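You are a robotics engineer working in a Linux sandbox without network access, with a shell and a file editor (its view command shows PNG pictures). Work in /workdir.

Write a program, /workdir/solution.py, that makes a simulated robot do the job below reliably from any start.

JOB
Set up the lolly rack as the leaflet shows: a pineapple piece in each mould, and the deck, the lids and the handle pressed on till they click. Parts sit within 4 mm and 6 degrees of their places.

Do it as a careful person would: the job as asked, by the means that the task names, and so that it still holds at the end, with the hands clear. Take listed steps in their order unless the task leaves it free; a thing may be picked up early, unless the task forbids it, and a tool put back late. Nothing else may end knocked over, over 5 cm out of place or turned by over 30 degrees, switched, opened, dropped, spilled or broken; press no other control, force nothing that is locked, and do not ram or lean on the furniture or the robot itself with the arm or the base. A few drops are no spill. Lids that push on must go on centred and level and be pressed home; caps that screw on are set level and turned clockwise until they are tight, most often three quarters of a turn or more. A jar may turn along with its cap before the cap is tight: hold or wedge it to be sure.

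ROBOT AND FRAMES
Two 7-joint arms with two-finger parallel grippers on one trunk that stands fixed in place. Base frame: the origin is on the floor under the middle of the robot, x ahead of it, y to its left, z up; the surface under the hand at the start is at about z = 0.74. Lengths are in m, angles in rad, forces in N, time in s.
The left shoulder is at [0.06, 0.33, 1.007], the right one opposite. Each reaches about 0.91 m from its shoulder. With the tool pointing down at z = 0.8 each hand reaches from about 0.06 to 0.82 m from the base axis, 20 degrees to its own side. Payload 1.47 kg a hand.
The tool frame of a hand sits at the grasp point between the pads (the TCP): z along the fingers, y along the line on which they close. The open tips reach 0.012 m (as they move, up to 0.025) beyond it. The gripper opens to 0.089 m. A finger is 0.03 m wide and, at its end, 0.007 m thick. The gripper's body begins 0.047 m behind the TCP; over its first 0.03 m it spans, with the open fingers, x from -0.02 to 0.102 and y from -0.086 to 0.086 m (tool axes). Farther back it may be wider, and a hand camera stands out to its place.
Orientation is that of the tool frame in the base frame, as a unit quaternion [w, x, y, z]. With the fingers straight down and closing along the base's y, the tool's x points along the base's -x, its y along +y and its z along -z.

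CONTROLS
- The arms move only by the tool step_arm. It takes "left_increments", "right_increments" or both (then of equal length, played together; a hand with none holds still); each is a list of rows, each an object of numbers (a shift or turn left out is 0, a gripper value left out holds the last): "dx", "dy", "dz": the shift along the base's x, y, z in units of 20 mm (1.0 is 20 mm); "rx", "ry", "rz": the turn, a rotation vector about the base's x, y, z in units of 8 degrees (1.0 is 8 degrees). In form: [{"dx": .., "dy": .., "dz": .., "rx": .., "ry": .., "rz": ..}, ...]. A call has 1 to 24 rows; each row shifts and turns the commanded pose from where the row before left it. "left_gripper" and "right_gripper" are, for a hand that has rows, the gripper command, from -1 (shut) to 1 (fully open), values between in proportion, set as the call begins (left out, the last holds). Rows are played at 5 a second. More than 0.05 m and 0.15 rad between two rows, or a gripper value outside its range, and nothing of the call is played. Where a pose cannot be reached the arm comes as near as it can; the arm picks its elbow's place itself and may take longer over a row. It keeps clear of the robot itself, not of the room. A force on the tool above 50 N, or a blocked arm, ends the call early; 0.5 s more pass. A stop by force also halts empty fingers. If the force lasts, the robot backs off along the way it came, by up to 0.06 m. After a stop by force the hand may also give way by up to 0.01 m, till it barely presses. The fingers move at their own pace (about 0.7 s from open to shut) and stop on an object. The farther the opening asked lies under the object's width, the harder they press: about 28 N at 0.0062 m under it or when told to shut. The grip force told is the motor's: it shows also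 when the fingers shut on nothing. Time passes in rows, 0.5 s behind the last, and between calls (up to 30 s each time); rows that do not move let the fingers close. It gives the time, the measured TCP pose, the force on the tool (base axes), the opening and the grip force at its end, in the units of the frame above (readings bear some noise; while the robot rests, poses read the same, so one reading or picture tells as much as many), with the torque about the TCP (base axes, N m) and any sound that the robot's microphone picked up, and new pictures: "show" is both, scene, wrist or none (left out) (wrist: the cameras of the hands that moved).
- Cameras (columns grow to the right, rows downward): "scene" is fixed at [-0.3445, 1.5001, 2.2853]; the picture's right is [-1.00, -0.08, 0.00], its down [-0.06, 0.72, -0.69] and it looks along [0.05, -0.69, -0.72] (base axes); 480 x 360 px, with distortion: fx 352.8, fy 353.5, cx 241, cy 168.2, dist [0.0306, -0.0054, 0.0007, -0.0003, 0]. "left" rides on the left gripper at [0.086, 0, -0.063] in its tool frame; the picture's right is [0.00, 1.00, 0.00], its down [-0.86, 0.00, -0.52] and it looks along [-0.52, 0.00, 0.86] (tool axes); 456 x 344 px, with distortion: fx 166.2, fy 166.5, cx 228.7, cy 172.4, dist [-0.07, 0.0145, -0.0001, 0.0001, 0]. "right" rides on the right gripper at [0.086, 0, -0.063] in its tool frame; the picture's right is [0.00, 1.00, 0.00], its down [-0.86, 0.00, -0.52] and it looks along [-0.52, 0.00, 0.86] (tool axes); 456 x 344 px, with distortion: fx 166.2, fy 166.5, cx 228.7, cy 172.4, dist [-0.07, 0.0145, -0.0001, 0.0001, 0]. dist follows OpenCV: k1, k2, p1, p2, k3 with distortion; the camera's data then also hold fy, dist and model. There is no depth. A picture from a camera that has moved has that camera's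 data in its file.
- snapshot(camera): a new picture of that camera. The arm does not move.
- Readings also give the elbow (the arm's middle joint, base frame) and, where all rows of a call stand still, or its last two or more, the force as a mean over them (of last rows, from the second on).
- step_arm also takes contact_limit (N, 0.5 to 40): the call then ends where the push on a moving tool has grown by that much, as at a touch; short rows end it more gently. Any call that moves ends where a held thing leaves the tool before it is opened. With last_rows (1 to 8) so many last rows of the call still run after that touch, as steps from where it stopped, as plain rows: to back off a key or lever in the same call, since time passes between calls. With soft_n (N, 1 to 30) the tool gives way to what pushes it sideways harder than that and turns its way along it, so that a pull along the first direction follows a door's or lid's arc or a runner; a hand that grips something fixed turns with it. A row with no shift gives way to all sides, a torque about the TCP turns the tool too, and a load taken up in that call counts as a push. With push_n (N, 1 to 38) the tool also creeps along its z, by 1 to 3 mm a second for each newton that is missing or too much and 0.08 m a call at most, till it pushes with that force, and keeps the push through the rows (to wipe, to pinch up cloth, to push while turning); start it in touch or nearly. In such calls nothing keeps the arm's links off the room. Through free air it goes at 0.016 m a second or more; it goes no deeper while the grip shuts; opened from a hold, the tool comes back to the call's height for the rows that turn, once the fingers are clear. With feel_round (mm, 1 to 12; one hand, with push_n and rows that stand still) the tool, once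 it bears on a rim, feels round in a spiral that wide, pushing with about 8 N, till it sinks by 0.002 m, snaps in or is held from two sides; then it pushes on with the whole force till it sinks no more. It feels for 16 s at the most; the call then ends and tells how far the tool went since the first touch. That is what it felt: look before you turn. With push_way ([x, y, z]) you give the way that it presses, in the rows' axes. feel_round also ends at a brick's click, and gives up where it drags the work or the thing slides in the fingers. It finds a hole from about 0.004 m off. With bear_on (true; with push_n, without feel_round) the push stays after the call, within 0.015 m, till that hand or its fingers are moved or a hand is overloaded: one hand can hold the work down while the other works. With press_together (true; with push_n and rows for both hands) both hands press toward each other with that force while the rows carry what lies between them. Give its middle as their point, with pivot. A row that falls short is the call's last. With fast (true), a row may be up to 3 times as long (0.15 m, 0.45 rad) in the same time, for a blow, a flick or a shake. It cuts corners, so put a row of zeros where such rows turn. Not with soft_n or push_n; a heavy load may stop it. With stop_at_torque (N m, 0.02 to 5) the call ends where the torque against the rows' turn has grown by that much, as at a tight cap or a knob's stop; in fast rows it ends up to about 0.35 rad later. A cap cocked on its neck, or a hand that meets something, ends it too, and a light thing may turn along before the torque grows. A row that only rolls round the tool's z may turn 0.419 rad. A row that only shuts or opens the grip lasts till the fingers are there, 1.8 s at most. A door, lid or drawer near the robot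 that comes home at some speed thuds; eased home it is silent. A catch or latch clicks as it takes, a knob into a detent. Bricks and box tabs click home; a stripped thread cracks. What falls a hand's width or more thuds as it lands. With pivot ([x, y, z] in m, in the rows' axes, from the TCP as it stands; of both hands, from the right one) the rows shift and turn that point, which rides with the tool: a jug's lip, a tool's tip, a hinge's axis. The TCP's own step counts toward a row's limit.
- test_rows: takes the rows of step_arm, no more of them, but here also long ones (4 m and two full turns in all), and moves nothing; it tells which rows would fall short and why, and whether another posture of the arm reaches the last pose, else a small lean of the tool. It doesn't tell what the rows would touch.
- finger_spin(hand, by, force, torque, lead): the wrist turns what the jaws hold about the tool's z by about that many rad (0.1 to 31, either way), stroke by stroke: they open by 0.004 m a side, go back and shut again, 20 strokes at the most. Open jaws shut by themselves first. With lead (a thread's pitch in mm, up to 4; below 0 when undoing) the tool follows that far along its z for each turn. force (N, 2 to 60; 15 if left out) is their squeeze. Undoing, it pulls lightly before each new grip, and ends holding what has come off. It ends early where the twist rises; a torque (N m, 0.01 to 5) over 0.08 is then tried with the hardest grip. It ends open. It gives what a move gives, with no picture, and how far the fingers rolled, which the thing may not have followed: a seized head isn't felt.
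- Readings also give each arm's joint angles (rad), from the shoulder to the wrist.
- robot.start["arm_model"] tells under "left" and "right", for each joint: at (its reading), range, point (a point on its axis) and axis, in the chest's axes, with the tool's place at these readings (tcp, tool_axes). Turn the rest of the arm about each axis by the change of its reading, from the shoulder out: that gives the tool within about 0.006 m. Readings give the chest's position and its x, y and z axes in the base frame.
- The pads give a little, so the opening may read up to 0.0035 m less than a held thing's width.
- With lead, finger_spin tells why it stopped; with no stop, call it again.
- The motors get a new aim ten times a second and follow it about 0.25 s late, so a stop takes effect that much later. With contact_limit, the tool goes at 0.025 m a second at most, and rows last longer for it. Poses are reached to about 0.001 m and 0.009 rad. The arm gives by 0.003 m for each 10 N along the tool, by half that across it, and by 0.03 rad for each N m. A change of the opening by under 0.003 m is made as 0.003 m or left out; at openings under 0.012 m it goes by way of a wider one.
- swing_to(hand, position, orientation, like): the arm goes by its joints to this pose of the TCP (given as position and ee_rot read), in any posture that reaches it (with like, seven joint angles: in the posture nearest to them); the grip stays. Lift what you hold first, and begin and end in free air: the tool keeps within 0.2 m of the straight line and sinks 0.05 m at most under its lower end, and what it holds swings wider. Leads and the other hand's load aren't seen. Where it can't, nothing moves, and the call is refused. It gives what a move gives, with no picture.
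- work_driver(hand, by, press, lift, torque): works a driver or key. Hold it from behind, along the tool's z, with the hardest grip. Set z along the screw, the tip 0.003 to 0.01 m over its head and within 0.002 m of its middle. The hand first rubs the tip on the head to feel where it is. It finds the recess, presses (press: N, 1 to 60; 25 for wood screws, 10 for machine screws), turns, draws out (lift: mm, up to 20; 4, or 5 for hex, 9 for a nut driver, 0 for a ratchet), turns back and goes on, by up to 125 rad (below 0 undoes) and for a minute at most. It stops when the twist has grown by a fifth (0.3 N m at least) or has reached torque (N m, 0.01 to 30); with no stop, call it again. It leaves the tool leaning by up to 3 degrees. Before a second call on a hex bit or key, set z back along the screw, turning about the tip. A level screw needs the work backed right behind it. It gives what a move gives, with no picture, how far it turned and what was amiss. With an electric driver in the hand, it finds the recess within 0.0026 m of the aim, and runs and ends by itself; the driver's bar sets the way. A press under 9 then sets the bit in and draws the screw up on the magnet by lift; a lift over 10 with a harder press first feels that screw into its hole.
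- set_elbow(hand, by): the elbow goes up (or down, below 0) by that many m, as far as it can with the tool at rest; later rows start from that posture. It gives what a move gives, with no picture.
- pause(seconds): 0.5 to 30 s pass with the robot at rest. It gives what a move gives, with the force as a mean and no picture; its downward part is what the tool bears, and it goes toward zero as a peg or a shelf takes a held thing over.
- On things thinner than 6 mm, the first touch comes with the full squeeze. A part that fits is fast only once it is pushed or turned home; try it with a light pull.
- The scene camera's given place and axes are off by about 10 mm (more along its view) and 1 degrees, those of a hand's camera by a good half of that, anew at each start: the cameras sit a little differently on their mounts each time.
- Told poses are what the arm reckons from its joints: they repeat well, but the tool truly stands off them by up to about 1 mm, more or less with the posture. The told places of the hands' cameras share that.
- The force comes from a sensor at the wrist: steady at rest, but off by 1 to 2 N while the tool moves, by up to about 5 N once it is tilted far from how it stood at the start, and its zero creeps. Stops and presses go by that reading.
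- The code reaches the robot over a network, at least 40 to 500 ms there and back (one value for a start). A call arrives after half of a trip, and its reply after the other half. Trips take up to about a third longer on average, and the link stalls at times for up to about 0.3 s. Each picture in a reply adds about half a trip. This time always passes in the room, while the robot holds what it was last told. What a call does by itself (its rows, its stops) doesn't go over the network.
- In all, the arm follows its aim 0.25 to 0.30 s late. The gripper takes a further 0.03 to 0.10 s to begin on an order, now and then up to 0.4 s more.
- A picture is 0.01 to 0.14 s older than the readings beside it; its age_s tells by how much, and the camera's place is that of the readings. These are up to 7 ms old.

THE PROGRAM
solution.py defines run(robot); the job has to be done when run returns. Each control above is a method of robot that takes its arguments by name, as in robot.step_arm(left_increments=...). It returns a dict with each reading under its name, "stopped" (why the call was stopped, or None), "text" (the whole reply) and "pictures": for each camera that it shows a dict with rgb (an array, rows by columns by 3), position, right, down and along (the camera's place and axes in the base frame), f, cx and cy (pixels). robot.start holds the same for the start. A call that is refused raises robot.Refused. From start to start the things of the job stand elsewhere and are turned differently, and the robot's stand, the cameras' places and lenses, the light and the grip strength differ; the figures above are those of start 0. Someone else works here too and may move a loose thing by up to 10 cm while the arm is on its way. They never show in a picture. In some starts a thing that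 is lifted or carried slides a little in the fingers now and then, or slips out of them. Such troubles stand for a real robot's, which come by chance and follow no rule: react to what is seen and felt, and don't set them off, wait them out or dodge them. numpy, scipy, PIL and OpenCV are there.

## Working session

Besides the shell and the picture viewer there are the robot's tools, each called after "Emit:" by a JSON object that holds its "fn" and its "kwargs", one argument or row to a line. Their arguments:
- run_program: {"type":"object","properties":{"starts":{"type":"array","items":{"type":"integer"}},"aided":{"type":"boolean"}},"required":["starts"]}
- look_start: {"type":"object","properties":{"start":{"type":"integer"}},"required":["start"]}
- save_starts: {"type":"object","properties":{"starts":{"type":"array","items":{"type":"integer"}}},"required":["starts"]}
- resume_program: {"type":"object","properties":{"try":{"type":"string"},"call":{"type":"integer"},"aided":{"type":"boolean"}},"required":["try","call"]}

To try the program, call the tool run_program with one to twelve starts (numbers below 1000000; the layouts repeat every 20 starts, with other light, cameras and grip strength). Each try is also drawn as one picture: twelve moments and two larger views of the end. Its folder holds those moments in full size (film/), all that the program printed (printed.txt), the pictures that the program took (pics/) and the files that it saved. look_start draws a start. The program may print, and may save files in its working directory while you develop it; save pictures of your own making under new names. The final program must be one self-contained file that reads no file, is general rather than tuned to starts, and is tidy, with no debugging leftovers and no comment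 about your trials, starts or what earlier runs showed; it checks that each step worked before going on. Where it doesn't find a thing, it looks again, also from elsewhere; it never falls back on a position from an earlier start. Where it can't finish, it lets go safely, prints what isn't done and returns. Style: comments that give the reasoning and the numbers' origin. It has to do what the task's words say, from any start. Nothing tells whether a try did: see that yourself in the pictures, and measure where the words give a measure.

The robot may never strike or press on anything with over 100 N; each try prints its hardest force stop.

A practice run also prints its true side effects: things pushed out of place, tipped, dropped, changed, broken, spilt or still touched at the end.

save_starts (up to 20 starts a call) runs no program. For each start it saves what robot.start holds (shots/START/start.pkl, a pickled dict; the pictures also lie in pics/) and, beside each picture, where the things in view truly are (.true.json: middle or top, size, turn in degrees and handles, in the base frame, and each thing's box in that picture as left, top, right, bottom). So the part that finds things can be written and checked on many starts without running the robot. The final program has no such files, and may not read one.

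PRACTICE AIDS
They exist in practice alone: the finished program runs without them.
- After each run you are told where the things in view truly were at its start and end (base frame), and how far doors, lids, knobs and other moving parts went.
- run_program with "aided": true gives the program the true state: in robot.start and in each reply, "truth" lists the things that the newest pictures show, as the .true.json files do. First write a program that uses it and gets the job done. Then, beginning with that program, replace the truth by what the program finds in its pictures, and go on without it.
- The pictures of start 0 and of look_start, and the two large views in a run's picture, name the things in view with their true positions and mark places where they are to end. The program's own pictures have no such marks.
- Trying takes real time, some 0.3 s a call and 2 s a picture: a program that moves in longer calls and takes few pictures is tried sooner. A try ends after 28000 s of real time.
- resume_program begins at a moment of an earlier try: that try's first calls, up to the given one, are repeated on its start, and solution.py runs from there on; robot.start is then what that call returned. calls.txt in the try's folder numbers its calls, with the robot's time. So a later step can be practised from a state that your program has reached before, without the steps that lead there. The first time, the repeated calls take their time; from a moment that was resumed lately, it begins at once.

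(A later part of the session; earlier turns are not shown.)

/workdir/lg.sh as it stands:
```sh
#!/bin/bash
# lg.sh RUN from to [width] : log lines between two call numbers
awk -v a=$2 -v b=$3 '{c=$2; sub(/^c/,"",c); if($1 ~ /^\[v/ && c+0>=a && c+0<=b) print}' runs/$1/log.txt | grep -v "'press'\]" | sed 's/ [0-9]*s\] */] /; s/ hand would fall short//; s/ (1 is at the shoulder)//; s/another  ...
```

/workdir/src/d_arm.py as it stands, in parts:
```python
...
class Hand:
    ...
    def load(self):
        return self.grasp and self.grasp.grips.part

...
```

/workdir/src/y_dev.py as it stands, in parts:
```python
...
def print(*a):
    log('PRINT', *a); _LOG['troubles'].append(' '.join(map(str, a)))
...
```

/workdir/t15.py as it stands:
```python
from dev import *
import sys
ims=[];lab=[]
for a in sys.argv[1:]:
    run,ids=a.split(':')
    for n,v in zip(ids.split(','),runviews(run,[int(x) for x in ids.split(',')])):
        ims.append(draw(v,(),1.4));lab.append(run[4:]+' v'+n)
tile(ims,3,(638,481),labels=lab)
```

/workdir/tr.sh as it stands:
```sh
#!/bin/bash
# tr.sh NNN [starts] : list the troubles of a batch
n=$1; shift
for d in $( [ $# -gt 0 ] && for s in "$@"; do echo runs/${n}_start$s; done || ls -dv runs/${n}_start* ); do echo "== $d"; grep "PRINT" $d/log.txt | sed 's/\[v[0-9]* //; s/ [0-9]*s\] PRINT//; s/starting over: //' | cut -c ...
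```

Emit:
{"fn": "run_program", "kwargs": {
  "starts": [1,2,3,5,6,7,8,14,16,17,18,19]
}}

```text
start 1: the program ran to its end; ended at 988 s after 590 calls; force stops 0; side effects: none; picture: runs/018_start1/film.png
truly, at the start (base frame, m): lolly rack base middle [0.662, 0.159, 0.772], turned -93.0 degrees; tall lolly mould middle [0.738, 0.532, 0.786], turned -90.0 degrees; pineapple piece middle [0.493, 0.213, 0.752], turned -92.0 degrees; tall lolly mould middle [0.738, 0.45, 0.786], turned -90.0 degrees; pineapple piece middle [0.491, 0.15, 0.752], turned 94.0 degrees; tall lolly mould middle [0.847, 0.468, 0.782], turned 5.0 degrees; pineapple piece middle [0.489, 0.095, 0.752], turned -101.0 degrees; tall lolly mould middle [0.678, 0.532, 0.786], turned -90.0 degrees; pineapple piece middle [0.535, 0.212, 0.752], turned 95.0 degrees; tall lolly mould middle [0.678, 0.45, 0.786], turned -90.0 degrees; pineapple piece middle [0.533, 0.149, 0.752], turned -93.0 degrees; tall lolly mould middle [0.678, 0.368, 0.786], turned -90.0 degrees; pineapple piece middle [0.531, 0.093, 0.752], turned 83.0 degrees; rack deck middle [0.58, 0.45, 0.754], turned -90.0 degrees; stick lid middle [0.667, -0.063, 0.792], turned -91.0 degrees; stick lid middle [0.442, -0.161, 0.755], turned 4.0 degrees
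truly, at the end (base frame, m): lolly rack base middle [0.723, 0.131, 0.772], turned -92.0 degrees; tall lolly mould middle [0.684, 0.065, 0.788], turned -92.0 degrees; tall lolly mould middle [0.761, 0.198, 0.788], turned -92.0 degrees; tall lolly mould middle [0.688, 0.201, 0.788], turned -92.0 degrees; pineapple piece middle [0.489, 0.095, 0.752], turned -101.0 degrees; tall lolly mould middle [0.687, 0.133, 0.788], turned 88.0 degrees; pineapple piece middle [0.535, 0.212, 0.752], turned 95.0 degrees; tall lolly mould middle [0.757, 0.061, 0.788], turned -92.0 degrees; pineapple piece middle [0.533, 0.149, 0.752], turned -93.0 degrees; tall lolly mould middle [0.579, 0.402, 0.786], turned -90.0 degrees; pineapple piece middle [0.531, 0.093, 0.752], turned 83.0 degrees; rack deck middle [0.723, 0.131, 0.806], turned -92.0 degrees; stick lid middle [0.667, -0.063, 0.792], turned -91.0 degrees; stick lid middle [0.789, -0.167, 0.768], turned -125.0 degrees; carrying handle middle [0.746, -0.146, 0.795], turned -91.0 degrees
988 s, 3 notes; last: Not in place: 1 x mould, 6 x pineapple piece, 6 x lid, 1 x handle.

start 2: the program ran to its end; ended at 1323 s after 733 calls; force stops 0; side effects: none; picture: runs/018_start2/film.png
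truly, at the start (base frame, m): lolly rack base middle [0.606, 0.134, 0.772], turned -93.0 degrees; tall lolly mould middle [0.695, 0.509, 0.786], turned -92.0 degrees; pineapple piece middle [0.402, 0.199, 0.752], turned -91.0 degrees; tall lolly mould middle [0.693, 0.427, 0.786], turned -92.0 degrees; pineapple piece middle [0.401, 0.136, 0.752], turned 95.0 degrees; tall lolly mould middle [0.817, 0.438, 0.782], turned 35.0 degrees; pineapple piece middle [0.401, 0.081, 0.752], turned -100.0 degrees; tall lolly mould middle [0.635, 0.511, 0.786], turned -92.0 degrees; pineapple piece middle [0.444, 0.199, 0.752], turned 96.0 degrees; tall lolly mould middle [0.633, 0.429, 0.786], turned -92.0 degrees; pineapple piece middle [0.443, 0.135, 0.752], turned -92.0 degrees; tall lolly mould middle [0.63, 0.347, 0.786], turned -92.0 degrees; pineapple piece middle [0.443, 0.08, 0.752], turned 84.0 degrees; rack deck middle [0.535, 0.432, 0.754], turned -92.0 degrees; stick lid middle [0.62, -0.073, 0.792], turned -92.0 degrees; stick lid middle [0.617, -0.155, 0.792], turned -92.0 degrees
truly, at the end (base frame, m): lolly rack base middle [0.604, 0.134, 0.772], turned -92.0 degrees; tall lolly mould middle [0.57, 0.204, 0.788], turned -92.0 degrees; tall lolly mould middle [0.565, 0.067, 0.788], turned -92.0 degrees; tall lolly mould middle [0.642, 0.201, 0.788], turned -92.0 degrees; pineapple piece middle [0.568, 0.211, 0.758], turned -80.0 degrees; tall lolly mould middle [0.568, 0.135, 0.788], turned -92.0 degrees; tall lolly mould middle [0.639, 0.134, 0.788], turned -92.0 degrees; tall lolly mould middle [0.637, 0.065, 0.788], turned -92.0 degrees; rack deck middle [0.604, 0.134, 0.806], turned -92.0 degrees; stick lid middle [0.565, 0.067, 0.824], turned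 -92.0 degrees; stick lid middle [0.568, 0.135, 0.824], turned -92.0 degrees; stick lid middle [0.637, 0.065, 0.824], turned -91.0 degrees; stick lid middle [0.642, 0.201, 0.824], turned -92.0 degrees; stick lid middle [0.57, 0.204, 0.824], turned -91.0 degrees; stick lid middle [0.639, 0.134, 0.824], turned -92.0 degrees; carrying handle middle [0.604, 0.134, 0.851], turned -92.0 degrees
1322 s, 2 notes; last: The rack is set up.

start 3: the program ran to its end; ended at 558 s after 344 calls; force stops 0; side effects: set bit1 is still touched; picture: runs/018_start3/film.png
truly, at the start (base frame, m): lolly rack base middle [0.546, 0.034, 0.772], turned -92.0 degrees; tall lolly mould middle [0.638, 0.432, 0.786], turned -90.0 degrees; pineapple piece middle [0.383, 0.089, 0.752], turned -101.0 degrees; tall lolly mould middle [0.638, 0.35, 0.786], turned -90.0 degrees; pineapple piece middle [0.371, 0.028, 0.752], turned 85.0 degrees; tall lolly mould middle [0.701, 0.311, 0.782], turned 102.0 degrees; pineapple piece middle [0.36, -0.026, 0.752], turned -110.0 degrees; tall lolly mould middle [0.578, 0.432, 0.786], turned -90.0 degrees; pineapple piece middle [0.424, 0.082, 0.752], turned 86.0 degrees; tall lolly mould middle [0.578, 0.35, 0.786], turned -90.0 degrees; pineapple piece middle [0.412, 0.02, 0.752], turned -103.0 degrees; tall lolly mould middle [0.578, 0.268, 0.786], turned -90.0 degrees; pineapple piece middle [0.401, -0.035, 0.752], turned 74.0 degrees; rack deck middle [0.48, 0.35, 0.754], turned -90.0 degrees; stick lid middle [0.56, -0.168, 0.792], turned -90.0 degrees; stick lid middle [0.385, -0.397, 0.761], turned -107.0 degrees
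truly, at the end (base frame, m): lolly rack base middle [0.546, 0.035, 0.772], turned -92.0 degrees; tall lolly mould middle [0.512, 0.104, 0.788], turned -92.0 degrees; pineapple piece middle [0.582, -0.032, 0.758], turned -99.0 degrees; tall lolly mould middle [0.51, 0.036, 0.788], turned -92.0 degrees; pineapple piece middle [0.385, 0.001, 0.782], turned 84.0 degrees; tall lolly mould middle [0.508, -0.032, 0.788], turned 89.0 degrees; pineapple piece middle [0.36, -0.026, 0.752], turned -110.0 degrees; tall lolly mould middle [0.584, 0.102, 0.788], turned -92.0 degrees; pineapple piece middle [0.513, 0.097, 0.758], turned -106.0 degrees; tall lolly mould middle [0.58, -0.034, 0.788], turned -92.0 degrees; pineapple piece middle [0.412, 0.02, 0.752], turned -103.0 degrees; tall lolly mould middle [0.582, 0.034, 0.788], turned -91.0 degrees; pineapple piece middle [0.401, -0.035, 0.752], turned 74.0 degrees; rack deck middle [0.546, 0.035, 0.806], turned -92.0 degrees; stick lid middle [0.56, -0.168, 0.792], turned -90.0 degrees; stick lid middle [0.664, -0.294, 0.765], turned -83.0 degrees
557 s, 2 notes; last: =h.aim, grasp=h.grasp and vars(h.grasp)) for h in job.hands], [p.last_seen for p in _PARTS]))
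    
_pickle.PicklingError: Can't pickle <class '<run_path>.Grips'>: import of module '<run_path>' failed

start 5: the program ran to its end; ended at 1009 s after 601 calls; force stops 0; side effects: set lid2 is still touched; picture: runs/018_start5/film.png
truly, at the start (base frame, m): lolly rack base middle [0.589, 0.225, 0.772], turned -87.0 degrees; tall lolly mould middle [0.691, 0.613, 0.786], turned -88.0 degrees; pineapple piece middle [0.41, 0.273, 0.752], turned -90.0 degrees; tall lolly mould middle [0.693, 0.531, 0.786], turned -88.0 degrees; pineapple piece middle [0.411, 0.21, 0.752], turned 96.0 degrees; tall lolly mould middle [0.845, 0.558, 0.782], turned -128.0 degrees; pineapple piece middle [0.411, 0.155, 0.752], turned -99.0 degrees; tall lolly mould middle [0.631, 0.611, 0.786], turned -88.0 degrees; pineapple piece middle [0.452, 0.274, 0.752], turned 98.0 degrees; tall lolly mould middle [0.633, 0.53, 0.786], turned -88.0 degrees; pineapple piece middle [0.453, 0.21, 0.752], turned -91.0 degrees; tall lolly mould middle [0.636, 0.448, 0.786], turned -88.0 degrees; pineapple piece middle [0.453, 0.155, 0.752], turned 86.0 degrees; rack deck middle [0.535, 0.527, 0.754], turned -88.0 degrees; stick lid middle [0.61, 0.032, 0.792], turned -90.0 degrees; stick lid middle [0.542, -0.042, 0.791], turned 67.0 degrees
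truly, at the end (base frame, m): lolly rack base middle [0.586, 0.228, 0.772], turned -88.0 degrees; tall lolly mould middle [0.553, 0.159, 0.788], turned -88.0 degrees; pineapple piece middle [0.622, 0.24, 0.762], turned 139.0 degrees; tall lolly mould middle [0.55, 0.226, 0.788], turned -88.0 degrees; pineapple piece middle [0.617, 0.294, 0.758], turned -84.0 degrees; tall lolly mould middle [0.548, 0.295, 0.788], turned 92.0 degrees; pineapple piece middle [0.551, 0.163, 0.756], turned -92.0 degrees; tall lolly mould middle [0.622, 0.229, 0.788], turned -88.0 degrees; tall lolly mould middle [0.625, 0.162, 0.788], turned -88.0 degrees; tall lolly mould middle [0.619, 0.298, 0.788], turned -88.0 degrees; pineapple piece middle [0.624, 0.162, 0.758], turned -74.0 degrees; rack deck middle [0.586, 0.228, 0.806], turned -88.0 degrees; stick lid middle [0.548, 0.295, 0.824], turned -88.0 degrees; stick lid middle [0.622, 0.229, 0.824], turned 92.0 degrees; stick lid middle [0.736, -0.16, 0.87], turned -81.0 degrees; stick lid middle [0.619, 0.298, 0.824], turned -88.0 degrees
1009 s, 2 notes; last: =h.aim, grasp=h.grasp and vars(h.grasp)) for h in job.hands], [p.last_seen for p in _PARTS]))
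    
_pickle.PicklingError: Can't pickle <class '<run_path>.Grips'>: import of module '<run_path>' failed

start 6: the program ran to its end; ended at 1377 s after 684 calls; force stops 0; side effects: none; picture: runs/018_start6/film.png
truly, at the start (base frame, m): lolly rack base middle [0.601, 0.136, 0.772], turned -86.0 degrees; tall lolly mould middle [0.688, 0.532, 0.786], turned -90.0 degrees; pineapple piece middle [0.415, 0.179, 0.752], turned -96.0 degrees; tall lolly mould middle [0.688, 0.45, 0.786], turned -90.0 degrees; pineapple piece middle [0.409, 0.116, 0.752], turned 90.0 degrees; tall lolly mould middle [0.783, 0.491, 0.782], turned -16.0 degrees; pineapple piece middle [0.404, 0.062, 0.752], turned -105.0 degrees; tall lolly mould middle [0.628, 0.532, 0.786], turned -90.0 degrees; pineapple piece middle [0.457, 0.175, 0.752], turned 91.0 degrees; tall lolly mould middle [0.628, 0.45, 0.786], turned -90.0 degrees; pineapple piece middle [0.451, 0.112, 0.752], turned -97.0 degrees; tall lolly mould middle [0.628, 0.368, 0.786], turned -90.0 degrees; pineapple piece middle [0.445, 0.057, 0.752], turned 79.0 degrees; rack deck middle [0.53, 0.45, 0.754], turned -90.0 degrees; stick lid middle [0.61, -0.068, 0.792], turned -90.0 degrees; stick lid middle [0.61, -0.15, 0.792], turned -90.0 degrees
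truly, at the end (base frame, m): lolly rack base middle [0.6, 0.137, 0.772], turned -86.0 degrees; tall lolly mould middle [0.559, 0.203, 0.788], turned -86.0 degrees; tall lolly mould middle [0.564, 0.134, 0.788], turned -86.0 degrees; pineapple piece middle [0.631, 0.199, 0.762], turned 112.0 degrees; tall lolly mould middle [0.631, 0.208, 0.788], turned -86.0 degrees; tall lolly mould middle [0.569, 0.066, 0.788], turned -86.0 degrees; tall lolly mould middle [0.636, 0.14, 0.788], turned -86.0 degrees; tall lolly mould middle [0.641, 0.072, 0.788], turned -86.0 degrees; rack deck middle [0.6, 0.137, 0.806], turned -86.0 degrees; stick lid middle [0.569, 0.066, 0.824], turned -86.0 degrees; stick lid middle [0.564, 0.134, 0.824], turned -86.0 degrees; stick lid middle [0.559, 0.203, 0.824], turned 94.0 degrees; stick lid middle [0.631, 0.208, 0.824], turned -86.0 degrees; stick lid middle [0.636, 0.14, 0.824], turned 95.0 degrees; stick lid middle [0.641, 0.072, 0.824], turned 94.0 degrees; carrying handle middle [0.6, 0.137, 0.851], turned -86.0 degrees
1376 s, 2 notes; last: The rack is set up.

start 7: the program ran to its end; ended at 2303 s after 1501 calls; force stops 0; side effects: none; picture: runs/018_start7/film.png
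truly, at the start (base frame, m): lolly rack base middle [0.551, 0.2, 0.772], turned -88.0 degrees; tall lolly mould middle [0.638, 0.582, 0.786], turned -90.0 degrees; pineapple piece middle [0.381, 0.266, 0.752], turned -90.0 degrees; tall lolly mould middle [0.638, 0.5, 0.786], turned -90.0 degrees; pineapple piece middle [0.381, 0.203, 0.752], turned 96.0 degrees; tall lolly mould middle [0.776, 0.47, 0.782], turned -119.0 degrees; pineapple piece middle [0.381, 0.148, 0.752], turned -99.0 degrees; tall lolly mould middle [0.578, 0.582, 0.786], turned -90.0 degrees; pineapple piece middle [0.423, 0.267, 0.752], turned 97.0 degrees; tall lolly mould middle [0.578, 0.5, 0.786], turned -90.0 degrees; pineapple piece middle [0.423, 0.203, 0.752], turned -91.0 degrees; tall lolly mould middle [0.578, 0.418, 0.786], turned -90.0 degrees; pineapple piece middle [0.423, 0.147, 0.752], turned 85.0 degrees; rack deck middle [0.48, 0.5, 0.754], turned -90.0 degrees; stick lid middle [0.568, -0.003, 0.792], turned -90.0 degrees; stick lid middle [0.521, -0.155, 0.765], turned -152.0 degrees
truly, at the end (base frame, m): lolly rack base middle [0.551, 0.2, 0.772], turned -88.0 degrees; tall lolly mould middle [0.517, 0.131, 0.788], turned -88.0 degrees; tall lolly mould middle [0.513, 0.267, 0.788], turned -88.0 degrees; tall lolly mould middle [0.816, 0.544, 0.764], turned -122.0 degrees; tall lolly mould middle [0.515, 0.199, 0.788], turned -88.0 degrees; tall lolly mould middle [0.586, 0.202, 0.788], turned -88.0 degrees; rack deck middle [0.551, 0.2, 0.806], turned -88.0 degrees; stick lid middle [0.568, -0.003, 0.792], turned -90.0 degrees; stick lid middle [0.478, -0.002, 0.792], turned -90.0 degrees; carrying handle middle [0.648, -0.085, 0.795], turned -90.0 degrees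; lolly rack leaflet middle [0.809, 0.133, 0.873], turned -87.0 degrees; mould tray middle [0.54, 0.5, 0.749], turned -90.0 degrees; long fruit dish middle [0.402, 0.206, 0.744], turned -90.0 degrees
2302 s, 13 notes; last: me)['pictures'][self.name]
              
  File "solution.py", line 1898, in call
    if _LOG['clock'] > LIMIT: raise TimeoutError('dev limit')
                              
TimeoutError: dev limit

start 8: the program ran to its end; ended at 1218 s after 693 calls; force stops 0; side effects: none; picture: runs/018_start8/film.png
truly, at the start (base frame, m): lolly rack base middle [0.509, 0.149, 0.772], turned -89.0 degrees; tall lolly mould middle [0.593, 0.524, 0.786], turned -90.0 degrees; pineapple piece middle [0.315, 0.234, 0.752], turned -88.0 degrees; tall lolly mould middle [0.593, 0.442, 0.786], turned -90.0 degrees; pineapple piece middle [0.318, 0.171, 0.752], turned 98.0 degrees; tall lolly mould middle [0.593, 0.36, 0.786], turned -90.0 degrees; pineapple piece middle [0.32, 0.116, 0.752], turned -97.0 degrees; tall lolly mould middle [0.533, 0.524, 0.786], turned -90.0 degrees; pineapple piece middle [0.357, 0.236, 0.752], turned 99.0 degrees; tall lolly mould middle [0.533, 0.442, 0.786], turned -90.0 degrees; pineapple piece middle [0.359, 0.172, 0.752], turned -89.0 degrees; tall lolly mould middle [0.754, 0.435, 0.782], turned 152.0 degrees; pineapple piece middle [0.362, 0.117, 0.752], turned 87.0 degrees; rack deck middle [0.435, 0.442, 0.754], turned -90.0 degrees; stick lid middle [0.518, -0.052, 0.792], turned -86.0 degrees; stick lid middle [0.524, -0.133, 0.792], turned -86.0 degrees
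truly, at the end (base frame, m): lolly rack base middle [0.506, 0.15, 0.772], turned -89.0 degrees; tall lolly mould middle [0.543, 0.082, 0.788], turned -89.0 degrees; tall lolly mould middle [0.54, 0.219, 0.788], turned -89.0 degrees; tall lolly mould middle [0.471, 0.081, 0.788], turned -89.0 degrees; pineapple piece middle [0.54, 0.228, 0.762], turned 123.0 degrees; tall lolly mould middle [0.469, 0.218, 0.788], turned -89.0 degrees; tall lolly mould middle [0.469, 0.149, 0.788], turned -89.0 degrees; tall lolly mould middle [0.541, 0.151, 0.788], turned 91.0 degrees; pineapple piece middle [0.539, 0.152, 0.758], turned 86.0 degrees; rack deck middle [0.506, 0.15, 0.806], turned -89.0 degrees; stick lid middle [0.54, 0.219, 0.824], turned -89.0 degrees; stick lid middle [0.471, 0.081, 0.824], turned -88.0 degrees; stick lid middle [0.543, 0.082, 0.824], turned 91.0 degrees; stick lid middle [0.541, 0.151, 0.824], turned -89.0 degrees; stick lid middle [0.469, 0.218, 0.824], turned 91.0 degrees; stick lid middle [0.469, 0.149, 0.824], turned 92.0 degrees
1218 s, 1 notes; last: The rack is set up.

start 14: the program ran to its end; ended at 2305 s after 1325 calls; force stops 0; side effects: set handle on the floor; picture: runs/018_start14/film.png
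truly, at the start (base frame, m): lolly rack base middle [0.636, 0.217, 0.772], turned -91.0 degrees; tall lolly mould middle [0.738, 0.582, 0.786], turned -90.0 degrees; pineapple piece middle [0.471, 0.255, 0.752], turned -88.0 degrees; tall lolly mould middle [0.738, 0.5, 0.786], turned -90.0 degrees; pineapple piece middle [0.473, 0.193, 0.752], turned 98.0 degrees; tall lolly mould middle [0.738, 0.418, 0.786], turned -90.0 degrees; pineapple piece middle [0.476, 0.138, 0.752], turned -97.0 degrees; tall lolly mould middle [0.678, 0.582, 0.786], turned -90.0 degrees; pineapple piece middle [0.513, 0.258, 0.752], turned 99.0 degrees; tall lolly mould middle [0.678, 0.5, 0.786], turned -90.0 degrees; pineapple piece middle [0.515, 0.194, 0.752], turned -89.0 degrees; tall lolly mould middle [0.899, 0.521, 0.782], turned -82.0 degrees; pineapple piece middle [0.518, 0.139, 0.752], turned 87.0 degrees; rack deck middle [0.58, 0.5, 0.754], turned -90.0 degrees; stick lid middle [0.676, 0.007, 0.792], turned -89.0 degrees; stick lid middle [0.767, -0.06, 0.764], turned -59.0 degrees
truly, at the end (base frame, m): lolly rack base middle [0.687, 0.21, 0.772], turned -92.0 degrees; tall lolly mould middle [0.721, 0.141, 0.788], turned -92.0 degrees; pineapple piece middle [0.648, 0.152, 0.762], turned 114.0 degrees; tall lolly mould middle [0.653, 0.279, 0.788], turned -92.0 degrees; tall lolly mould middle [0.649, 0.144, 0.788], turned -92.0 degrees; pineapple piece middle [0.723, 0.144, 0.762], turned 117.0 degrees; tall lolly mould middle [0.651, 0.212, 0.788], turned -92.0 degrees; tall lolly mould middle [0.723, 0.209, 0.788], turned 88.0 degrees; tall lolly mould middle [0.725, 0.278, 0.788], turned -91.0 degrees; rack deck middle [0.687, 0.21, 0.806], turned -92.0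 degrees; stick lid middle [0.649, 0.144, 0.824], turned -92.0 degrees; stick lid middle [0.723, 0.209, 0.824], turned 88.0 degrees; stick lid middle [0.651, 0.212, 0.824], turned 88.0 degrees; stick lid middle [0.653, 0.279, 0.824], turned -92.0 degrees; stick lid middle [0.721, 0.141, 0.824], turned 88.0 degrees; stick lid middle [0.725, 0.278, 0.824], turned -91.0 degrees
2304 s, 8 notes; last:  in call
    reply = control(**arguments)
  File "solution.py", line 1898, in call
    if _LOG['clock'] > LIMIT: raise TimeoutError('dev limit')
                              
TimeoutError: dev limit

start 16: the program ran to its end; ended at 2305 s after 1469 calls; force stops 0; side effects: set lid2 on the floor; picture: runs/018_start16/film.png
truly, at the start (base frame, m): lolly rack base middle [0.576, 0.14, 0.772], turned -91.0 degrees; tall lolly mould middle [0.688, 0.532, 0.786], turned -90.0 degrees; pineapple piece middle [0.401, 0.23, 0.752], turned -89.0 degrees; tall lolly mould middle [0.688, 0.45, 0.786], turned -90.0 degrees; pineapple piece middle [0.402, 0.167, 0.752], turned 97.0 degrees; tall lolly mould middle [0.688, 0.368, 0.786], turned -90.0 degrees; pineapple piece middle [0.402, 0.112, 0.752], turned -98.0 degrees; tall lolly mould middle [0.628, 0.532, 0.786], turned -90.0 degrees; pineapple piece middle [0.443, 0.232, 0.752], turned 98.0 degrees; tall lolly mould middle [0.628, 0.45, 0.786], turned -90.0 degrees; pineapple piece middle [0.444, 0.168, 0.752], turned -91.0 degrees; tall lolly mould middle [0.786, 0.534, 0.782], turned -80.0 degrees; pineapple piece middle [0.444, 0.112, 0.752], turned 86.0 degrees; rack deck middle [0.53, 0.45, 0.754], turned -90.0 degrees; stick lid middle [0.61, -0.068, 0.792], turned -90.0 degrees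; stick lid middle [0.61, -0.15, 0.792], turned -90.0 degrees
truly, at the end (base frame, m): lolly rack base middle [0.574, 0.141, 0.772], turned -91.0 degrees; tall lolly mould middle [0.538, 0.211, 0.788], turned -91.0 degrees; pineapple piece middle [0.611, 0.143, 0.758], turned -86.0 degrees; tall lolly mould middle [0.538, 0.141, 0.788], turned -91.0 degrees; pineapple piece middle [0.612, 0.208, 0.758], turned 85.0 degrees; tall lolly mould middle [0.536, 0.073, 0.788], turned -91.0 degrees; tall lolly mould middle [0.608, 0.073, 0.788], turned -91.0 degrees; tall lolly mould middle [0.61, 0.141, 0.788], turned -91.0 degrees; pineapple piece middle [0.608, 0.073, 0.758], turned 96.0 degrees; tall lolly mould middle [0.611, 0.209, 0.788], turned -91.0 degrees; rack deck middle [0.574, 0.141, 0.806], turned -91.0 degrees; stick lid middle [0.536, 0.073, 0.824], turned -91.0 degrees; stick lid middle [0.538, 0.141, 0.824], turned -91.0 degrees; stick lid middle [0.065, 0.638, 0.021], turned 129.0 degrees; stick lid middle [0.611, 0.209, 0.824], turned -91.0 degrees; stick lid middle [0.61, 0.141, 0.824], turned -91.0 degrees
2305 s, 6 notes; last:  in call
    reply = control(**arguments)
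  File "solution.py", line 1898, in call
    if _LOG['clock'] > LIMIT: raise TimeoutError('dev limit')
                              
TimeoutError: dev limit

start 17: the program ran to its end; ended at 1139 s after 624 calls; force stops 0; side effects: set lid1 is still touched; picture: runs/018_start17/film.png
truly, at the start (base frame, m): lolly rack base middle [0.451, 0.097, 0.772], turned -87.0 degrees; tall lolly mould middle [0.538, 0.482, 0.786], turned -90.0 degrees; tall lolly mould middle [0.538, 0.4, 0.786], turned -90.0 degrees; pineapple piece middle [0.283, 0.133, 0.752], turned 97.0 degrees; tall lolly mould middle [0.599, 0.458, 0.782], turned 7.0 degrees; pineapple piece middle [0.283, 0.078, 0.752], turned -98.0 degrees; tall lolly mould middle [0.478, 0.482, 0.786], turned -90.0 degrees; pineapple piece middle [0.324, 0.197, 0.752], turned 98.0 degrees; tall lolly mould middle [0.478, 0.4, 0.786], turned -90.0 degrees; pineapple piece middle [0.325, 0.133, 0.752], turned -91.0 degrees; tall lolly mould middle [0.686, 0.342, 0.782], turned 65.0 degrees; pineapple piece middle [0.325, 0.077, 0.752], turned 86.0 degrees; rack deck middle [0.38, 0.4, 0.754], turned -90.0 degrees; stick lid middle [0.462, -0.11, 0.792], turned -88.0 degrees; stick lid middle [0.416, -0.194, 0.765], turned 157.0 degrees; stick lid middle [0.266, -0.183, 0.761], turned 179.0 degrees
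truly, at the end (base frame, m): lolly rack base middle [0.45, 0.097, 0.772], turned -88.0 degrees; tall lolly mould middle [0.417, 0.027, 0.788], turned -88.0 degrees; rack deck middle [0.45, 0.097, 0.806], turned -88.0 degrees; stick lid middle [0.483, 0.166, 0.824], turned -88.0 degrees; stick lid middle [0.418, -0.194, 0.829], turned 156.0 degrees; stick lid middle [0.488, 0.03, 0.824], turned 91.0 degrees; stick lid middle [0.413, 0.096, 0.824], turned -88.0 degrees; stick lid middle [0.485, 0.097, 0.824], turned -88.0 degrees; stick lid middle [0.411, 0.163, 0.824], turned 92.0 degrees; carrying handle middle [0.545, -0.189, 0.795], turned -88.0 degrees; lid tray middle [0.445, -0.193, 0.767], turned -88.0 degrees; long fruit dish middle [0.304, 0.136, 0.744], turned -89.0 degrees; mould tray middle [0.44, 0.4, 0.749], turned -90.0 degrees; lolly rack leaflet middle [0.711, 0.07, 0.873], turned -92.0 degrees
1138 s, 1 notes; last: =h.aim, grasp=h.grasp and vars(h.grasp)) for h in job.hands], [p.last_seen for p in _PARTS]))
    
_pickle.PicklingError: Can't pickle <class '<run_path>.Grips'>: import of module '<run_path>' failed

start 18: the program ran to its end; ended at 1301 s after 627 calls; force stops 0; side effects: none; picture: runs/018_start18/film.png
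truly, at the start (base frame, m): lolly rack base middle [0.6, 0.203, 0.772], turned -98.0 degrees; tall lolly mould middle [0.688, 0.582, 0.786], turned -90.0 degrees; pineapple piece middle [0.404, 0.253, 0.752], turned -84.0 degrees; tall lolly mould middle [0.688, 0.5, 0.786], turned -90.0 degrees; pineapple piece middle [0.411, 0.19, 0.752], turned 103.0 degrees; tall lolly mould middle [0.833, 0.498, 0.782], turned -14.0 degrees; pineapple piece middle [0.417, 0.136, 0.752], turned -93.0 degrees; tall lolly mould middle [0.628, 0.582, 0.786], turned -90.0 degrees; pineapple piece middle [0.446, 0.258, 0.752], turned 104.0 degrees; tall lolly mould middle [0.628, 0.5, 0.786], turned -90.0 degrees; pineapple piece middle [0.453, 0.195, 0.752], turned -85.0 degrees; tall lolly mould middle [0.837, 0.581, 0.782], turned -90.0 degrees; pineapple piece middle [0.459, 0.14, 0.752], turned 92.0 degrees; rack deck middle [0.53, 0.5, 0.754], turned -90.0 degrees; stick lid middle [0.622, -0.004, 0.792], turned -89.0 degrees; stick lid middle [0.624, -0.086, 0.792], turned -89.0 degrees
truly, at the end (base frame, m): lolly rack base middle [0.598, 0.203, 0.772], turned -98.0 degrees; tall lolly mould middle [0.552, 0.14, 0.788], turned -99.0 degrees; tall lolly mould middle [0.634, 0.198, 0.788], turned -98.0 degrees; tall lolly mould middle [0.573, 0.276, 0.788], turned -98.0 degrees; tall lolly mould middle [0.563, 0.207, 0.788], turned -98.0 degrees; pineapple piece middle [0.645, 0.272, 0.758], turned -112.0 degrees; tall lolly mould middle [0.624, 0.131, 0.788], turned -98.0 degrees; tall lolly mould middle [0.643, 0.265, 0.788], turned -98.0 degrees; pineapple piece middle [0.572, 0.276, 0.758], turned -95.0 degrees; rack deck middle [0.598, 0.203, 0.806], turned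 -98.0 degrees; stick lid middle [0.573, 0.276, 0.824], turned -98.0 degrees; stick lid middle [0.624, 0.131, 0.824], turned -98.0 degrees; stick lid middle [0.563, 0.207, 0.824], turned -98.0 degrees; stick lid middle [0.634, 0.198, 0.824], turned -98.0 degrees; stick lid middle [0.643, 0.265, 0.824], turned -98.0 degrees; stick lid middle [0.552, 0.14, 0.824], turned -98.0 degrees
1300 s, 1 notes; last: The rack is set up.

start 19: the program ran to its end; ended at 1417 s after 747 calls; force stops 0; side effects: none; picture: runs/018_start19/film.png
truly, at the start (base frame, m): lolly rack base middle [0.582, 0.255, 0.772], turned -91.0 degrees; tall lolly mould middle [0.688, 0.632, 0.786], turned -90.0 degrees; pineapple piece middle [0.407, 0.304, 0.752], turned -91.0 degrees; tall lolly mould middle [0.688, 0.55, 0.786], turned -90.0 degrees; pineapple piece middle [0.406, 0.241, 0.752], turned 95.0 degrees; tall lolly mould middle [0.847, 0.666, 0.782], turned 29.0 degrees; pineapple piece middle [0.405, 0.186, 0.752], turned -100.0 degrees; tall lolly mould middle [0.628, 0.632, 0.786], turned -90.0 degrees; pineapple piece middle [0.449, 0.304, 0.752], turned 96.0 degrees; tall lolly mould middle [0.628, 0.55, 0.786], turned -90.0 degrees; pineapple piece middle [0.448, 0.24, 0.752], turned -93.0 degrees; tall lolly mould middle [0.821, 0.495, 0.782], turned -14.0 degrees; pineapple piece middle [0.447, 0.185, 0.752], turned 84.0 degrees; rack deck middle [0.53, 0.55, 0.754], turned -90.0 degrees; stick lid middle [0.621, 0.059, 0.792], turned -91.0 degrees; stick lid middle [0.62, -0.023, 0.792], turned -91.0 degrees
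truly, at the end (base frame, m): lolly rack base middle [0.581, 0.256, 0.772], turned -92.0 degrees; tall lolly mould middle [0.614, 0.187, 0.788], turned -92.0 degrees; tall lolly mould middle [0.546, 0.325, 0.788], turned -92.0 degrees; tall lolly mould middle [0.543, 0.188, 0.788], turned 88.0 degrees; tall lolly mould middle [0.544, 0.257, 0.788], turned -92.0 degrees; tall lolly mould middle [0.617, 0.254, 0.788], turned -92.0 degrees; rack deck middle [0.581, 0.256, 0.806], turned -92.0 degrees; stick lid middle [0.617, 0.254, 0.824], turned -92.0 degrees; stick lid middle [0.618, 0.323, 0.824], turned -92.0 degrees; stick lid middle [0.543, 0.188, 0.824], turned -93.0 degrees; stick lid middle [0.614, 0.187, 0.824], turned -91.0 degrees; stick lid middle [0.544, 0.257, 0.824], turned 88.0 degrees; stick lid middle [0.546, 0.325, 0.824], turned -91.0 degrees; carrying handle middle [0.581, 0.256, 0.851], turned -92.0 degrees; long fruit dish middle [0.427, 0.244, 0.744], turned -91.0 degrees; mould tray middle [0.59, 0.55, 0.749], turned -90.0 degrees
1416 s, 1 notes; last: The rack is set up.
```

```bash
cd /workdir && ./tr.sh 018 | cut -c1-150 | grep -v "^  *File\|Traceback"
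```

```text
== runs/018_start1
  c149 the rack was not where it had been
  c585 Given up: the mould could not be put in.
  c590 Not in place: 1 x mould, 6 x pineapple piece, 6 x lid, 1 x handle.
== runs/018_start2
  c704 the handle caught on an edge
  c733 The rack is set up.
== runs/018_start3
  c277 the pineapple piece is not where it was
== runs/018_start5
  c601 the right hand did not get there: out of reach
== runs/018_start6
  c453 the lid caught on an edge
  c684 The rack is set up.
== runs/018_start7
  c159 the mould slipped from the left hand
  c374 no mould is to be had x4
  c754 looking on elsewhere: the left hand did not get there: out of reach
  c828 no mould is to be had x6
== runs/018_start8
  c693 The rack is set up.
== runs/018_start14
  c153 the rack was not where it had been
  c986 looking on elsewhere: the right camera cannot be brought to look at [ 0.9  -0.07  0.76]
  c1018 no handle is to be had
  c1134 looking on elsewhere: the right camera cannot be brought to look at [ 0.9  -0.07  0.76]
  c1166 no handle is to be had
  c1281 looking on elsewhere: the right camera cannot be brought to look at [ 0.9  -0.07  0.76]
  c1312 no handle is to be had
== runs/018_start16
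  c127 the deck caught on an edge
  c885 no lid is to be had x4
== runs/018_start17
== runs/018_start18
  c627 The rack is set up.
== runs/018_start19
  c747 The rack is set up.
```

View /workdir/runs/018_start19/film.png

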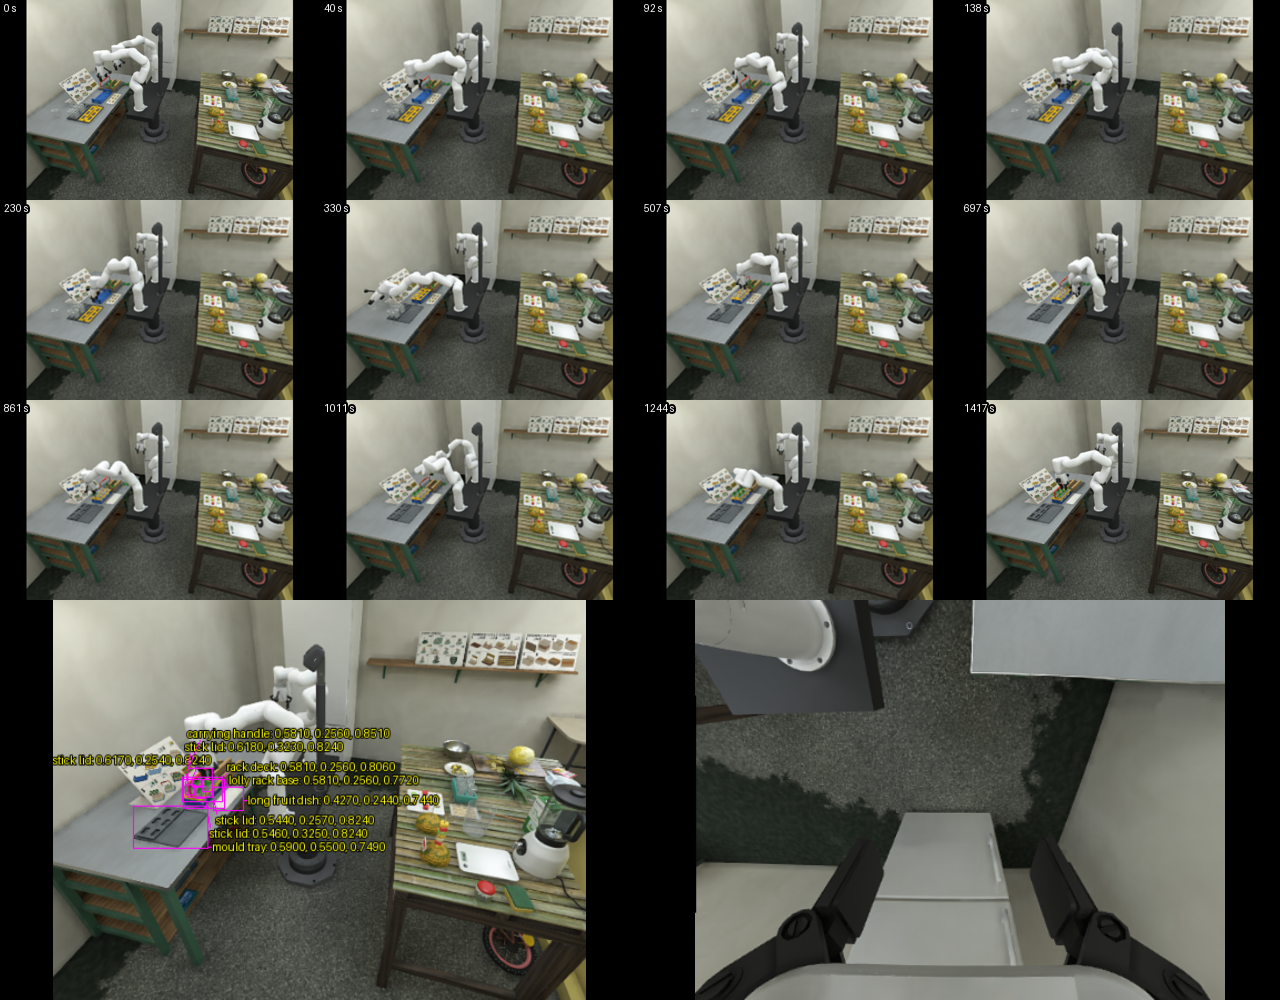

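```bash
cd /workdir && grep -nE "take |set_aside|hand_over|swing|let_go|PRINT|lay_down|put " runs/018_start14/log.txt | awk -F: '$1>150' | sed 's/^[0-9]*://; s/ [0-9]*s\] */] /' | grep -v "fit#\|pinch" | awk '{c=$2; sub(/^c/,"",c); if(c+0>480 && c+0<990) print}' | cut -c1-150 | tail -32
```

```text
[v100 c519] let_go (652.5 279.6 831.5 y-91.8 t0.7)
[v101 c522] take left (676.4 7.9 800.1 y-89.2 t1.6) final g0 w10 cost 0.6 tilt 31 out [ 0.  0. 65.]
[v102 c532] put left (650.0 142.8 831.6 y-91.6 t0.1) tilt 30
[v103 c543] let_go (649.0 144.3 832.5 y-92.4 t0.3)
[v104 c546] take left (612.0 -64.2 798.0 y1.7 t5.1) final g0 w10 cost 0.3 tilt 14 out [ 0.  0. 65.]
[v105 c555] put left (651.9 211.1 831.7 y-91.6 t0.1) tilt 20
[v106 c566] let_go (650.6 211.3 832.1 y-92.2 t0.3)
[v107 c569] take right (461.9 -81.1 757.1 y-109.0 t111.7) firm g1 w58 cost 0.0 tilt 11 out [ 0.  0. 65.]
[v107 c572] swing left [-0.6, -0.5, 0.0, 2.2, -0.0, 1.5, -2.1] [-0.6, -0.5, 0.0, 2.2, 0.0, 1.5, -2.1] 
[v108 c580] hand_over right
[v110 c590] let_go (633.0 -75.3 930.2 y-179.5 t46.8)
[v112 c594] put left (726.0 277.1 831.8 y-91.7 t0.1) tilt 0
[v112 c599] swing right [-0.6, -0.5, 0.0, 2.2, -0.0, 1.5, -2.1] [-0.6, -0.5, 0.0, 2.2, 0.0, 1.5, -2.1] 
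[v113 c611] let_go (724.7 277.2 831.6 y-91.4 t0.4)
[v114 c614] take right (623.8 -196.1 765.3 y-68.4 t119.0) firm g5 w9 cost 2.9 tilt 13 out [ 0.  0. 65.]
[v115 c626] hand_over right
[v117 c638] let_go (632.3 -75.6 930.5 y-27.7 t49.3)
[v119 c642] put left (722.2 141.1 831.6 y-91.5 t0.0) tilt 29
[v119 c646] swing right [-0.6, -0.5, 0.0, 2.2, -0.0, 1.5, -2.1] [-0.6, -0.5, 0.0, 2.2, 0.0, 1.5, -2.1] 
[v120 c657] let_go (721.2 141.5 831.0 y-91.9 t0.2)
[v121 c660] take right (759.5 -72.3 744.4 y-88.4 t0.5) final g0 w15 cost 2.1 tilt 50 out [ 0.  0. 45.]
[v122 c673] set_aside right handle
[v122 c677] ['lay_down'] right [375.8, 231.1, 800.0] F [0.5, -0.3, -0.3] [-0.03, 0.02, 0.06] gap 0.016 27.5 stopped in row 12 (right hand): the forc 
[v122 c677] let_go (467.2 243.4 747.7 y-89.9 t60.2)
[v122 c683] swing right [-0.6, -0.5, -0.0, 2.2, 0.0, 1.5, -2.1] [-0.6, -0.5, 0.0, 2.2, 0.0, 1.5, -2.1] 
[v162 c824] take right (774.5 -55.1 761.1 y121.4 t103.6) firm g1 w58 cost 1.0 tilt 36 out [ 0.  0. 65.]
[v163 c835] hand_over right
[v165 c845] let_go (634.6 -75.6 928.7 y179.9 t71.0)
[v167 c849] put left (724.0 209.1 831.7 y-91.7 t0.0) tilt 0
[v167 c852] swing right [-0.6, -0.5, 0.0, 2.2, -0.0, 1.5, -2.1] [-0.6, -0.5, 0.0, 2.2, 0.0, 1.5, -2.1] 
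[v168 c864] let_go (722.7 209.5 831.8 y-92.3 t0.5)
[v199 c986] PRINT looking on elsewhere: the right camera cannot be brought to look at [ 0.9  -0.07  0.76]
```

```bash
cd /workdir && grep -E "spot_tumbled|spot_in_holder lid| take |set_aside|hand_over|let_go|PRINT|lay_down|put " runs/018_start16/log.txt | sed 's/ [0-9]*s\] */] /' | grep -v "pinch\|check_load" | awk '{c=$2; sub(/^c/,"",c); if(c+0>400 && c+0<900) print}' | grep -v "fit#.* take\|let_go\|piece" | cut -c1-140 | head -40; head -12 runs/018_start16/printed.txt | cut -c1-200
```

```text
[v71 c403] take left (402.0 112.2 743.0 y-103.7 t0.0) final g0 w24 cost 0.0 tilt 0 out [ 0.  0. 30.]
[v72 c411] put left (539.3 210.4 828.8 y-91.1 t0.0) tilt 0
[v78 c439] fit#76 spot_in_holder lid (520.0 -68.8 800.5 y-90.0 t1.4) [-0.6, 0.3, 0.0, 0.7, -1.3, -0.1] 0.95 108
[v78 c439] fit#77 spot_in_holder lid (609.9 -68.7 800.5 y-90.0 t1.9) [-0.6, 0.2, -0.1, -1.4, -1.4, -0.1] 0.97 117
[v78 c439] fit#79 spot_in_holder lid (609.9 -150.5 800.4 y-89.9 t0.6) [-0.7, 0.1, -0.0, -0.5, -0.3, 0.0] 0.98 130
[v81 c448] fit#82 spot_tumbled lid (475.5 -243.9 765.3 y-1.0 t118.1) [-0.0, 0.1, -0.1, 0.3, -0.2, 0.3] 0.86 179
[v84 c458] fit#83 spot_tumbled lid (565.8 -239.9 761.8 y-1.6 t112.5) [0.1, -0.0, -0.1, -0.1, -0.0, 0.8] 0.81 156
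[v87 c467] fit#84 spot_tumbled lid (441.1 -138.8 758.3 y112.1 t96.3) [-0.1, -0.2, -0.0, -0.1, 0.1, 0.9] 0.88 210
[v87 c467] take right (609.8 -68.7 800.2 y-90.3 t1.6) final g0 w10 cost 0.0 tilt 1 out [ 0.  0. 65.]
[v88 c476] put right (536.5 74.3 830.8 y-91.1 t0.1) tilt 0
[v90 c489] take right (609.9 -150.7 800.2 y-90.2 t1.4) final g0 w10 cost 0.3 tilt 19 out [ 0.  0. 65.]
[v91 c497] put right (537.8 142.3 830.8 y-91.1 t0.1) tilt 20
[v93 c512] take left (520.1 -68.5 799.9 y-89.8 t0.7) final g0 w10 cost 0.0 tilt 0 out [ 0.  0. 65.]
[v94 c525] put left (611.6 208.2 830.9 y-91.1 t0.1) tilt 0
[v96 c540] take right (475.5 -243.9 765.3 y-1.0 t118.1) firm g3 w2 cost 1.4 tilt 59 out [ 0.  0. 65.]
[v97 c551] hand_over right
[v101 c568] put left (610.3 140.2 830.9 y88.9 t0.1) tilt 1
[v103 c584] take right (441.1 -138.8 758.3 y112.1 t96.3) firm g1 w58 cost 0.0 tilt 13 out [ 0.  0. 65.]
[v104 c597] hand_over right
[v108 c611] put left (608.2 73.1 830.9 y-91.0 t0.1) tilt 0
[v110 c628] take right (565.8 -239.9 761.8 y-1.6 t112.5) firm g5 w9 cost 1.2 tilt 22 out [ 0.  0. 65.]
[v111 c641] hand_over right
[v111 c641] set_aside right lid
[v111 c645] ['hand_over', 'lay_down'] right [365.6, 157.0, 795.1] F [0.8, -1.0, 0.0] [0.19, 0.08, 0.06] gap 0.0088 28.0 stopped in row 10 (r
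[v178 c885] PRINT starting over: no lid is to be had
2305 s, 6 notes; last:  in call
    reply = control(**arguments)
  File "solution.py", line 1898, in call
    if _LOG['clock'] > LIMIT: raise TimeoutError('dev limit')
                              
TimeoutError: dev limit
```

```bash
cd /workdir && cat > tk.py <<'E'
import pickle,sys,numpy as np
from scipy.spatial.transform import Rotation as R
np.set_printoptions(precision=1,suppress=True,linewidth=170)
for c,h,p,q,e,j,f,g in pickle.load(open(f'runs/{sys.argv[1]}/notes.pkl','rb'))['track']:
    if int(sys.argv[2])<=c<=int(sys.argv[3]):
        M=R.from_quat(q[1:]+q[:1]).as_matrix();print(c,h,np.array(p)*1000,'z',(M[:,2]*100).round(),'y',(M[:,1]*100).round(),'F',f,'gap',g,'elb',e)
E
python tk.py 018_start16 636 656; ./lg.sh 018_start16 645 660 140 | head; echo; python tk.py 018_start14 674 690; python t15.py 018_start16:111,112,113 018_start14:123,124,125
```

```text
636 right [ 564.4 -270.2  837.3] z [  1.  39. -92.] y [ -2. -92. -39.] F [0.8, -0.8, -0.2] gap 0.0192 elb [0.198, -0.3651, 1.2679]
638 right [ 561.8 -251.7  809.4] z [  6.  38. -92.] y [ -4. -92. -39.] F [0.6, -0.9, -0.4] gap 0.0192 elb [0.206, -0.3619, 1.264]
639 right [ 563.6 -244.8  790.3] z [  6.  38. -92.] y [ -4. -92. -39.] F [0.7, -0.8, -0.1] gap 0.0192 elb [0.2189, -0.368, 1.2561]
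640 right [ 563.6 -244.8  790.7] z [  6.  38. -92.] y [ -4. -92. -39.] F [0.7, -0.5, 0.6] gap 0.0088 elb [0.2179, -0.368, 1.256]
641 right [ 563.2 -244.4  855.4] z [  6.  38. -92.] y [ -4. -92. -39.] F [0.5, -0.9, -0.6] gap 0.0088 elb [0.1821, -0.3549, 1.2771]
643 right [365.6 156.5 823.5] z [  1.  38. -92.] y [ -2. -92. -38.] F [0.9, -0.8, -0.5] gap 0.0088 elb [0.209, -0.244, 1.25]
644 right [365.6 156.8 824. ] z [  1.  38. -92.] y [ -2. -92. -38.] F [0.8, -0.8, -0.5] gap 0.0088 elb [0.209, -0.244, 1.25]
645 right [365.6 157.  795.1] z [  1.  38. -92.] y [ -2. -92. -38.] F [0.8, -1.0, 0.0] gap 0.0088 elb [0.2211, -0.2328, 1.2381]
646 right [365.5 157.  795.1] z [  1.  38. -92.] y [ -2. -92. -38.] F [0.6, -1.0, -0.2] gap 0.0187 elb [0.221, -0.2319, 1.2379]
647 right [364.9 138.2 841. ] z [  1.  38. -92.] y [ -2. -92. -38.] F [0.7, -0.8, -0.2] gap 0.0187 elb [0.196, -0.2601, 1.263]
649 right [ 330.6 -500.1 1079.4] z [   0.   -0. -100.] y [100.  -0.   0.] F [0.8, -0.7, -0.3] gap 0.0187 elb [-0.05, -0.3111, 1.2831]
650 left [ 329.1  500.  1079.6] z [  -1.    0. -100.] y [-100.    0.    1.] F [0.0, 0.3, 0.1] gap 0.0889 elb [-0.0281, 0.2728, 1.2859]
652 left [422.5 173.5 935.2] z [-31.   0. -95.] y [-95.   0.  31.] F [0.1, 0.2, 0.1] gap 0.0889 elb [0.1161, 0.3139, 1.2989]
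655 left [293.1 213.  951.4] z [ 16.  27. -95.] y [-86.  50.  -0.] F [0.0, 0.5, 0.0] gap 0.0889 elb [-0.1401, 0.3039, 1.226]
[v111 c645] ['hand_over', 'lay_down'] right [365.6, 157.0, 795.1] F [0.8, -1.0, 0.0] [0.19, 0.08, 0.06] gap 0.0088 28.0 stopped in row 10 (r
[v111 c645] let_go (366.0 167.6 765.6 y-1.5 t112.5)
[v111 c647] ['hand_over', 'lay_down', 'let_go'] right [364.9, 138.2, 841.0] F [0.7, -0.8, -0.2] [0.14, 0.11, 0.06] gap 0.0187 0.0  thud
[v111 c647] advance lid open 1 known 0  CHECKPOINT 647

675 right [341.6 170.7 978.7] z [ 56.  77. -32.] y [50. -0. 87.] F [0.6, -0.3, -0.5] gap 0.016 elb [0.226, -0.2511, 1.242]
676 right [375.8 231.  836.7] z [ 56.  77. -32.] y [50. -0. 87.] F [0.8, 0.3, -0.2] gap 0.016 elb [0.2869, -0.168, 1.112]
677 right [375.8 231.1 800. ] z [ 56.  77. -32.] y [50.  0. 87.] F [0.5, -0.3, -0.3] gap 0.016 elb [0.2888, -0.156, 1.0849]
678 right [376.  231.9 800.7] z [ 56.  76. -32.] y [50.  0. 86.] F [1.1, 0.3, 0.0] gap 0.0351 elb [0.289, -0.1561, 1.0861]
679 right [348.5 192.6 817. ] z [ 56.  77. -32.] y [50. -0. 86.] F [0.5, -0.2, -0.3] gap 0.0351 elb [0.2908, -0.1721, 1.1069]
681 right [ 330.1 -500.4 1080.5] z [  -0.    0. -100.] y [100.  -0.  -0.] F [0.5, 0.1, -0.2] gap 0.0351 elb [-0.06, -0.543, 1.1769]
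682 right [ 330.2 -500.1 1080.4] z [  -0.    0. -100.] y [100.  -0.  -0.] F [0.6, 0.0, -0.4] gap 0.0351 elb [-0.06, -0.543, 1.1769]
684 left [ 330.6  499.7 1080.1] z [  -0.    1. -100.] y [-100.    1.    0.] F [-0.2, 0.2, -0.4] gap 0.0888 elb [-0.0491, 0.309, 1.283]
686 left [467.5 263.8 896.9] z [  -0.    1. -100.] y [-100.    1.    0.] F [-0.4, 0.4, -0.1] gap 0.0888 elb [0.0841, 0.3209, 1.304]
689 left [445.4 311.6 909.2] z [-32.  -0. -95.] y [  -0. -100.    0.] F [-0.5, 1.0, -0.5] gap 0.0888 elb [0.125, 0.329, 1.2969]
```

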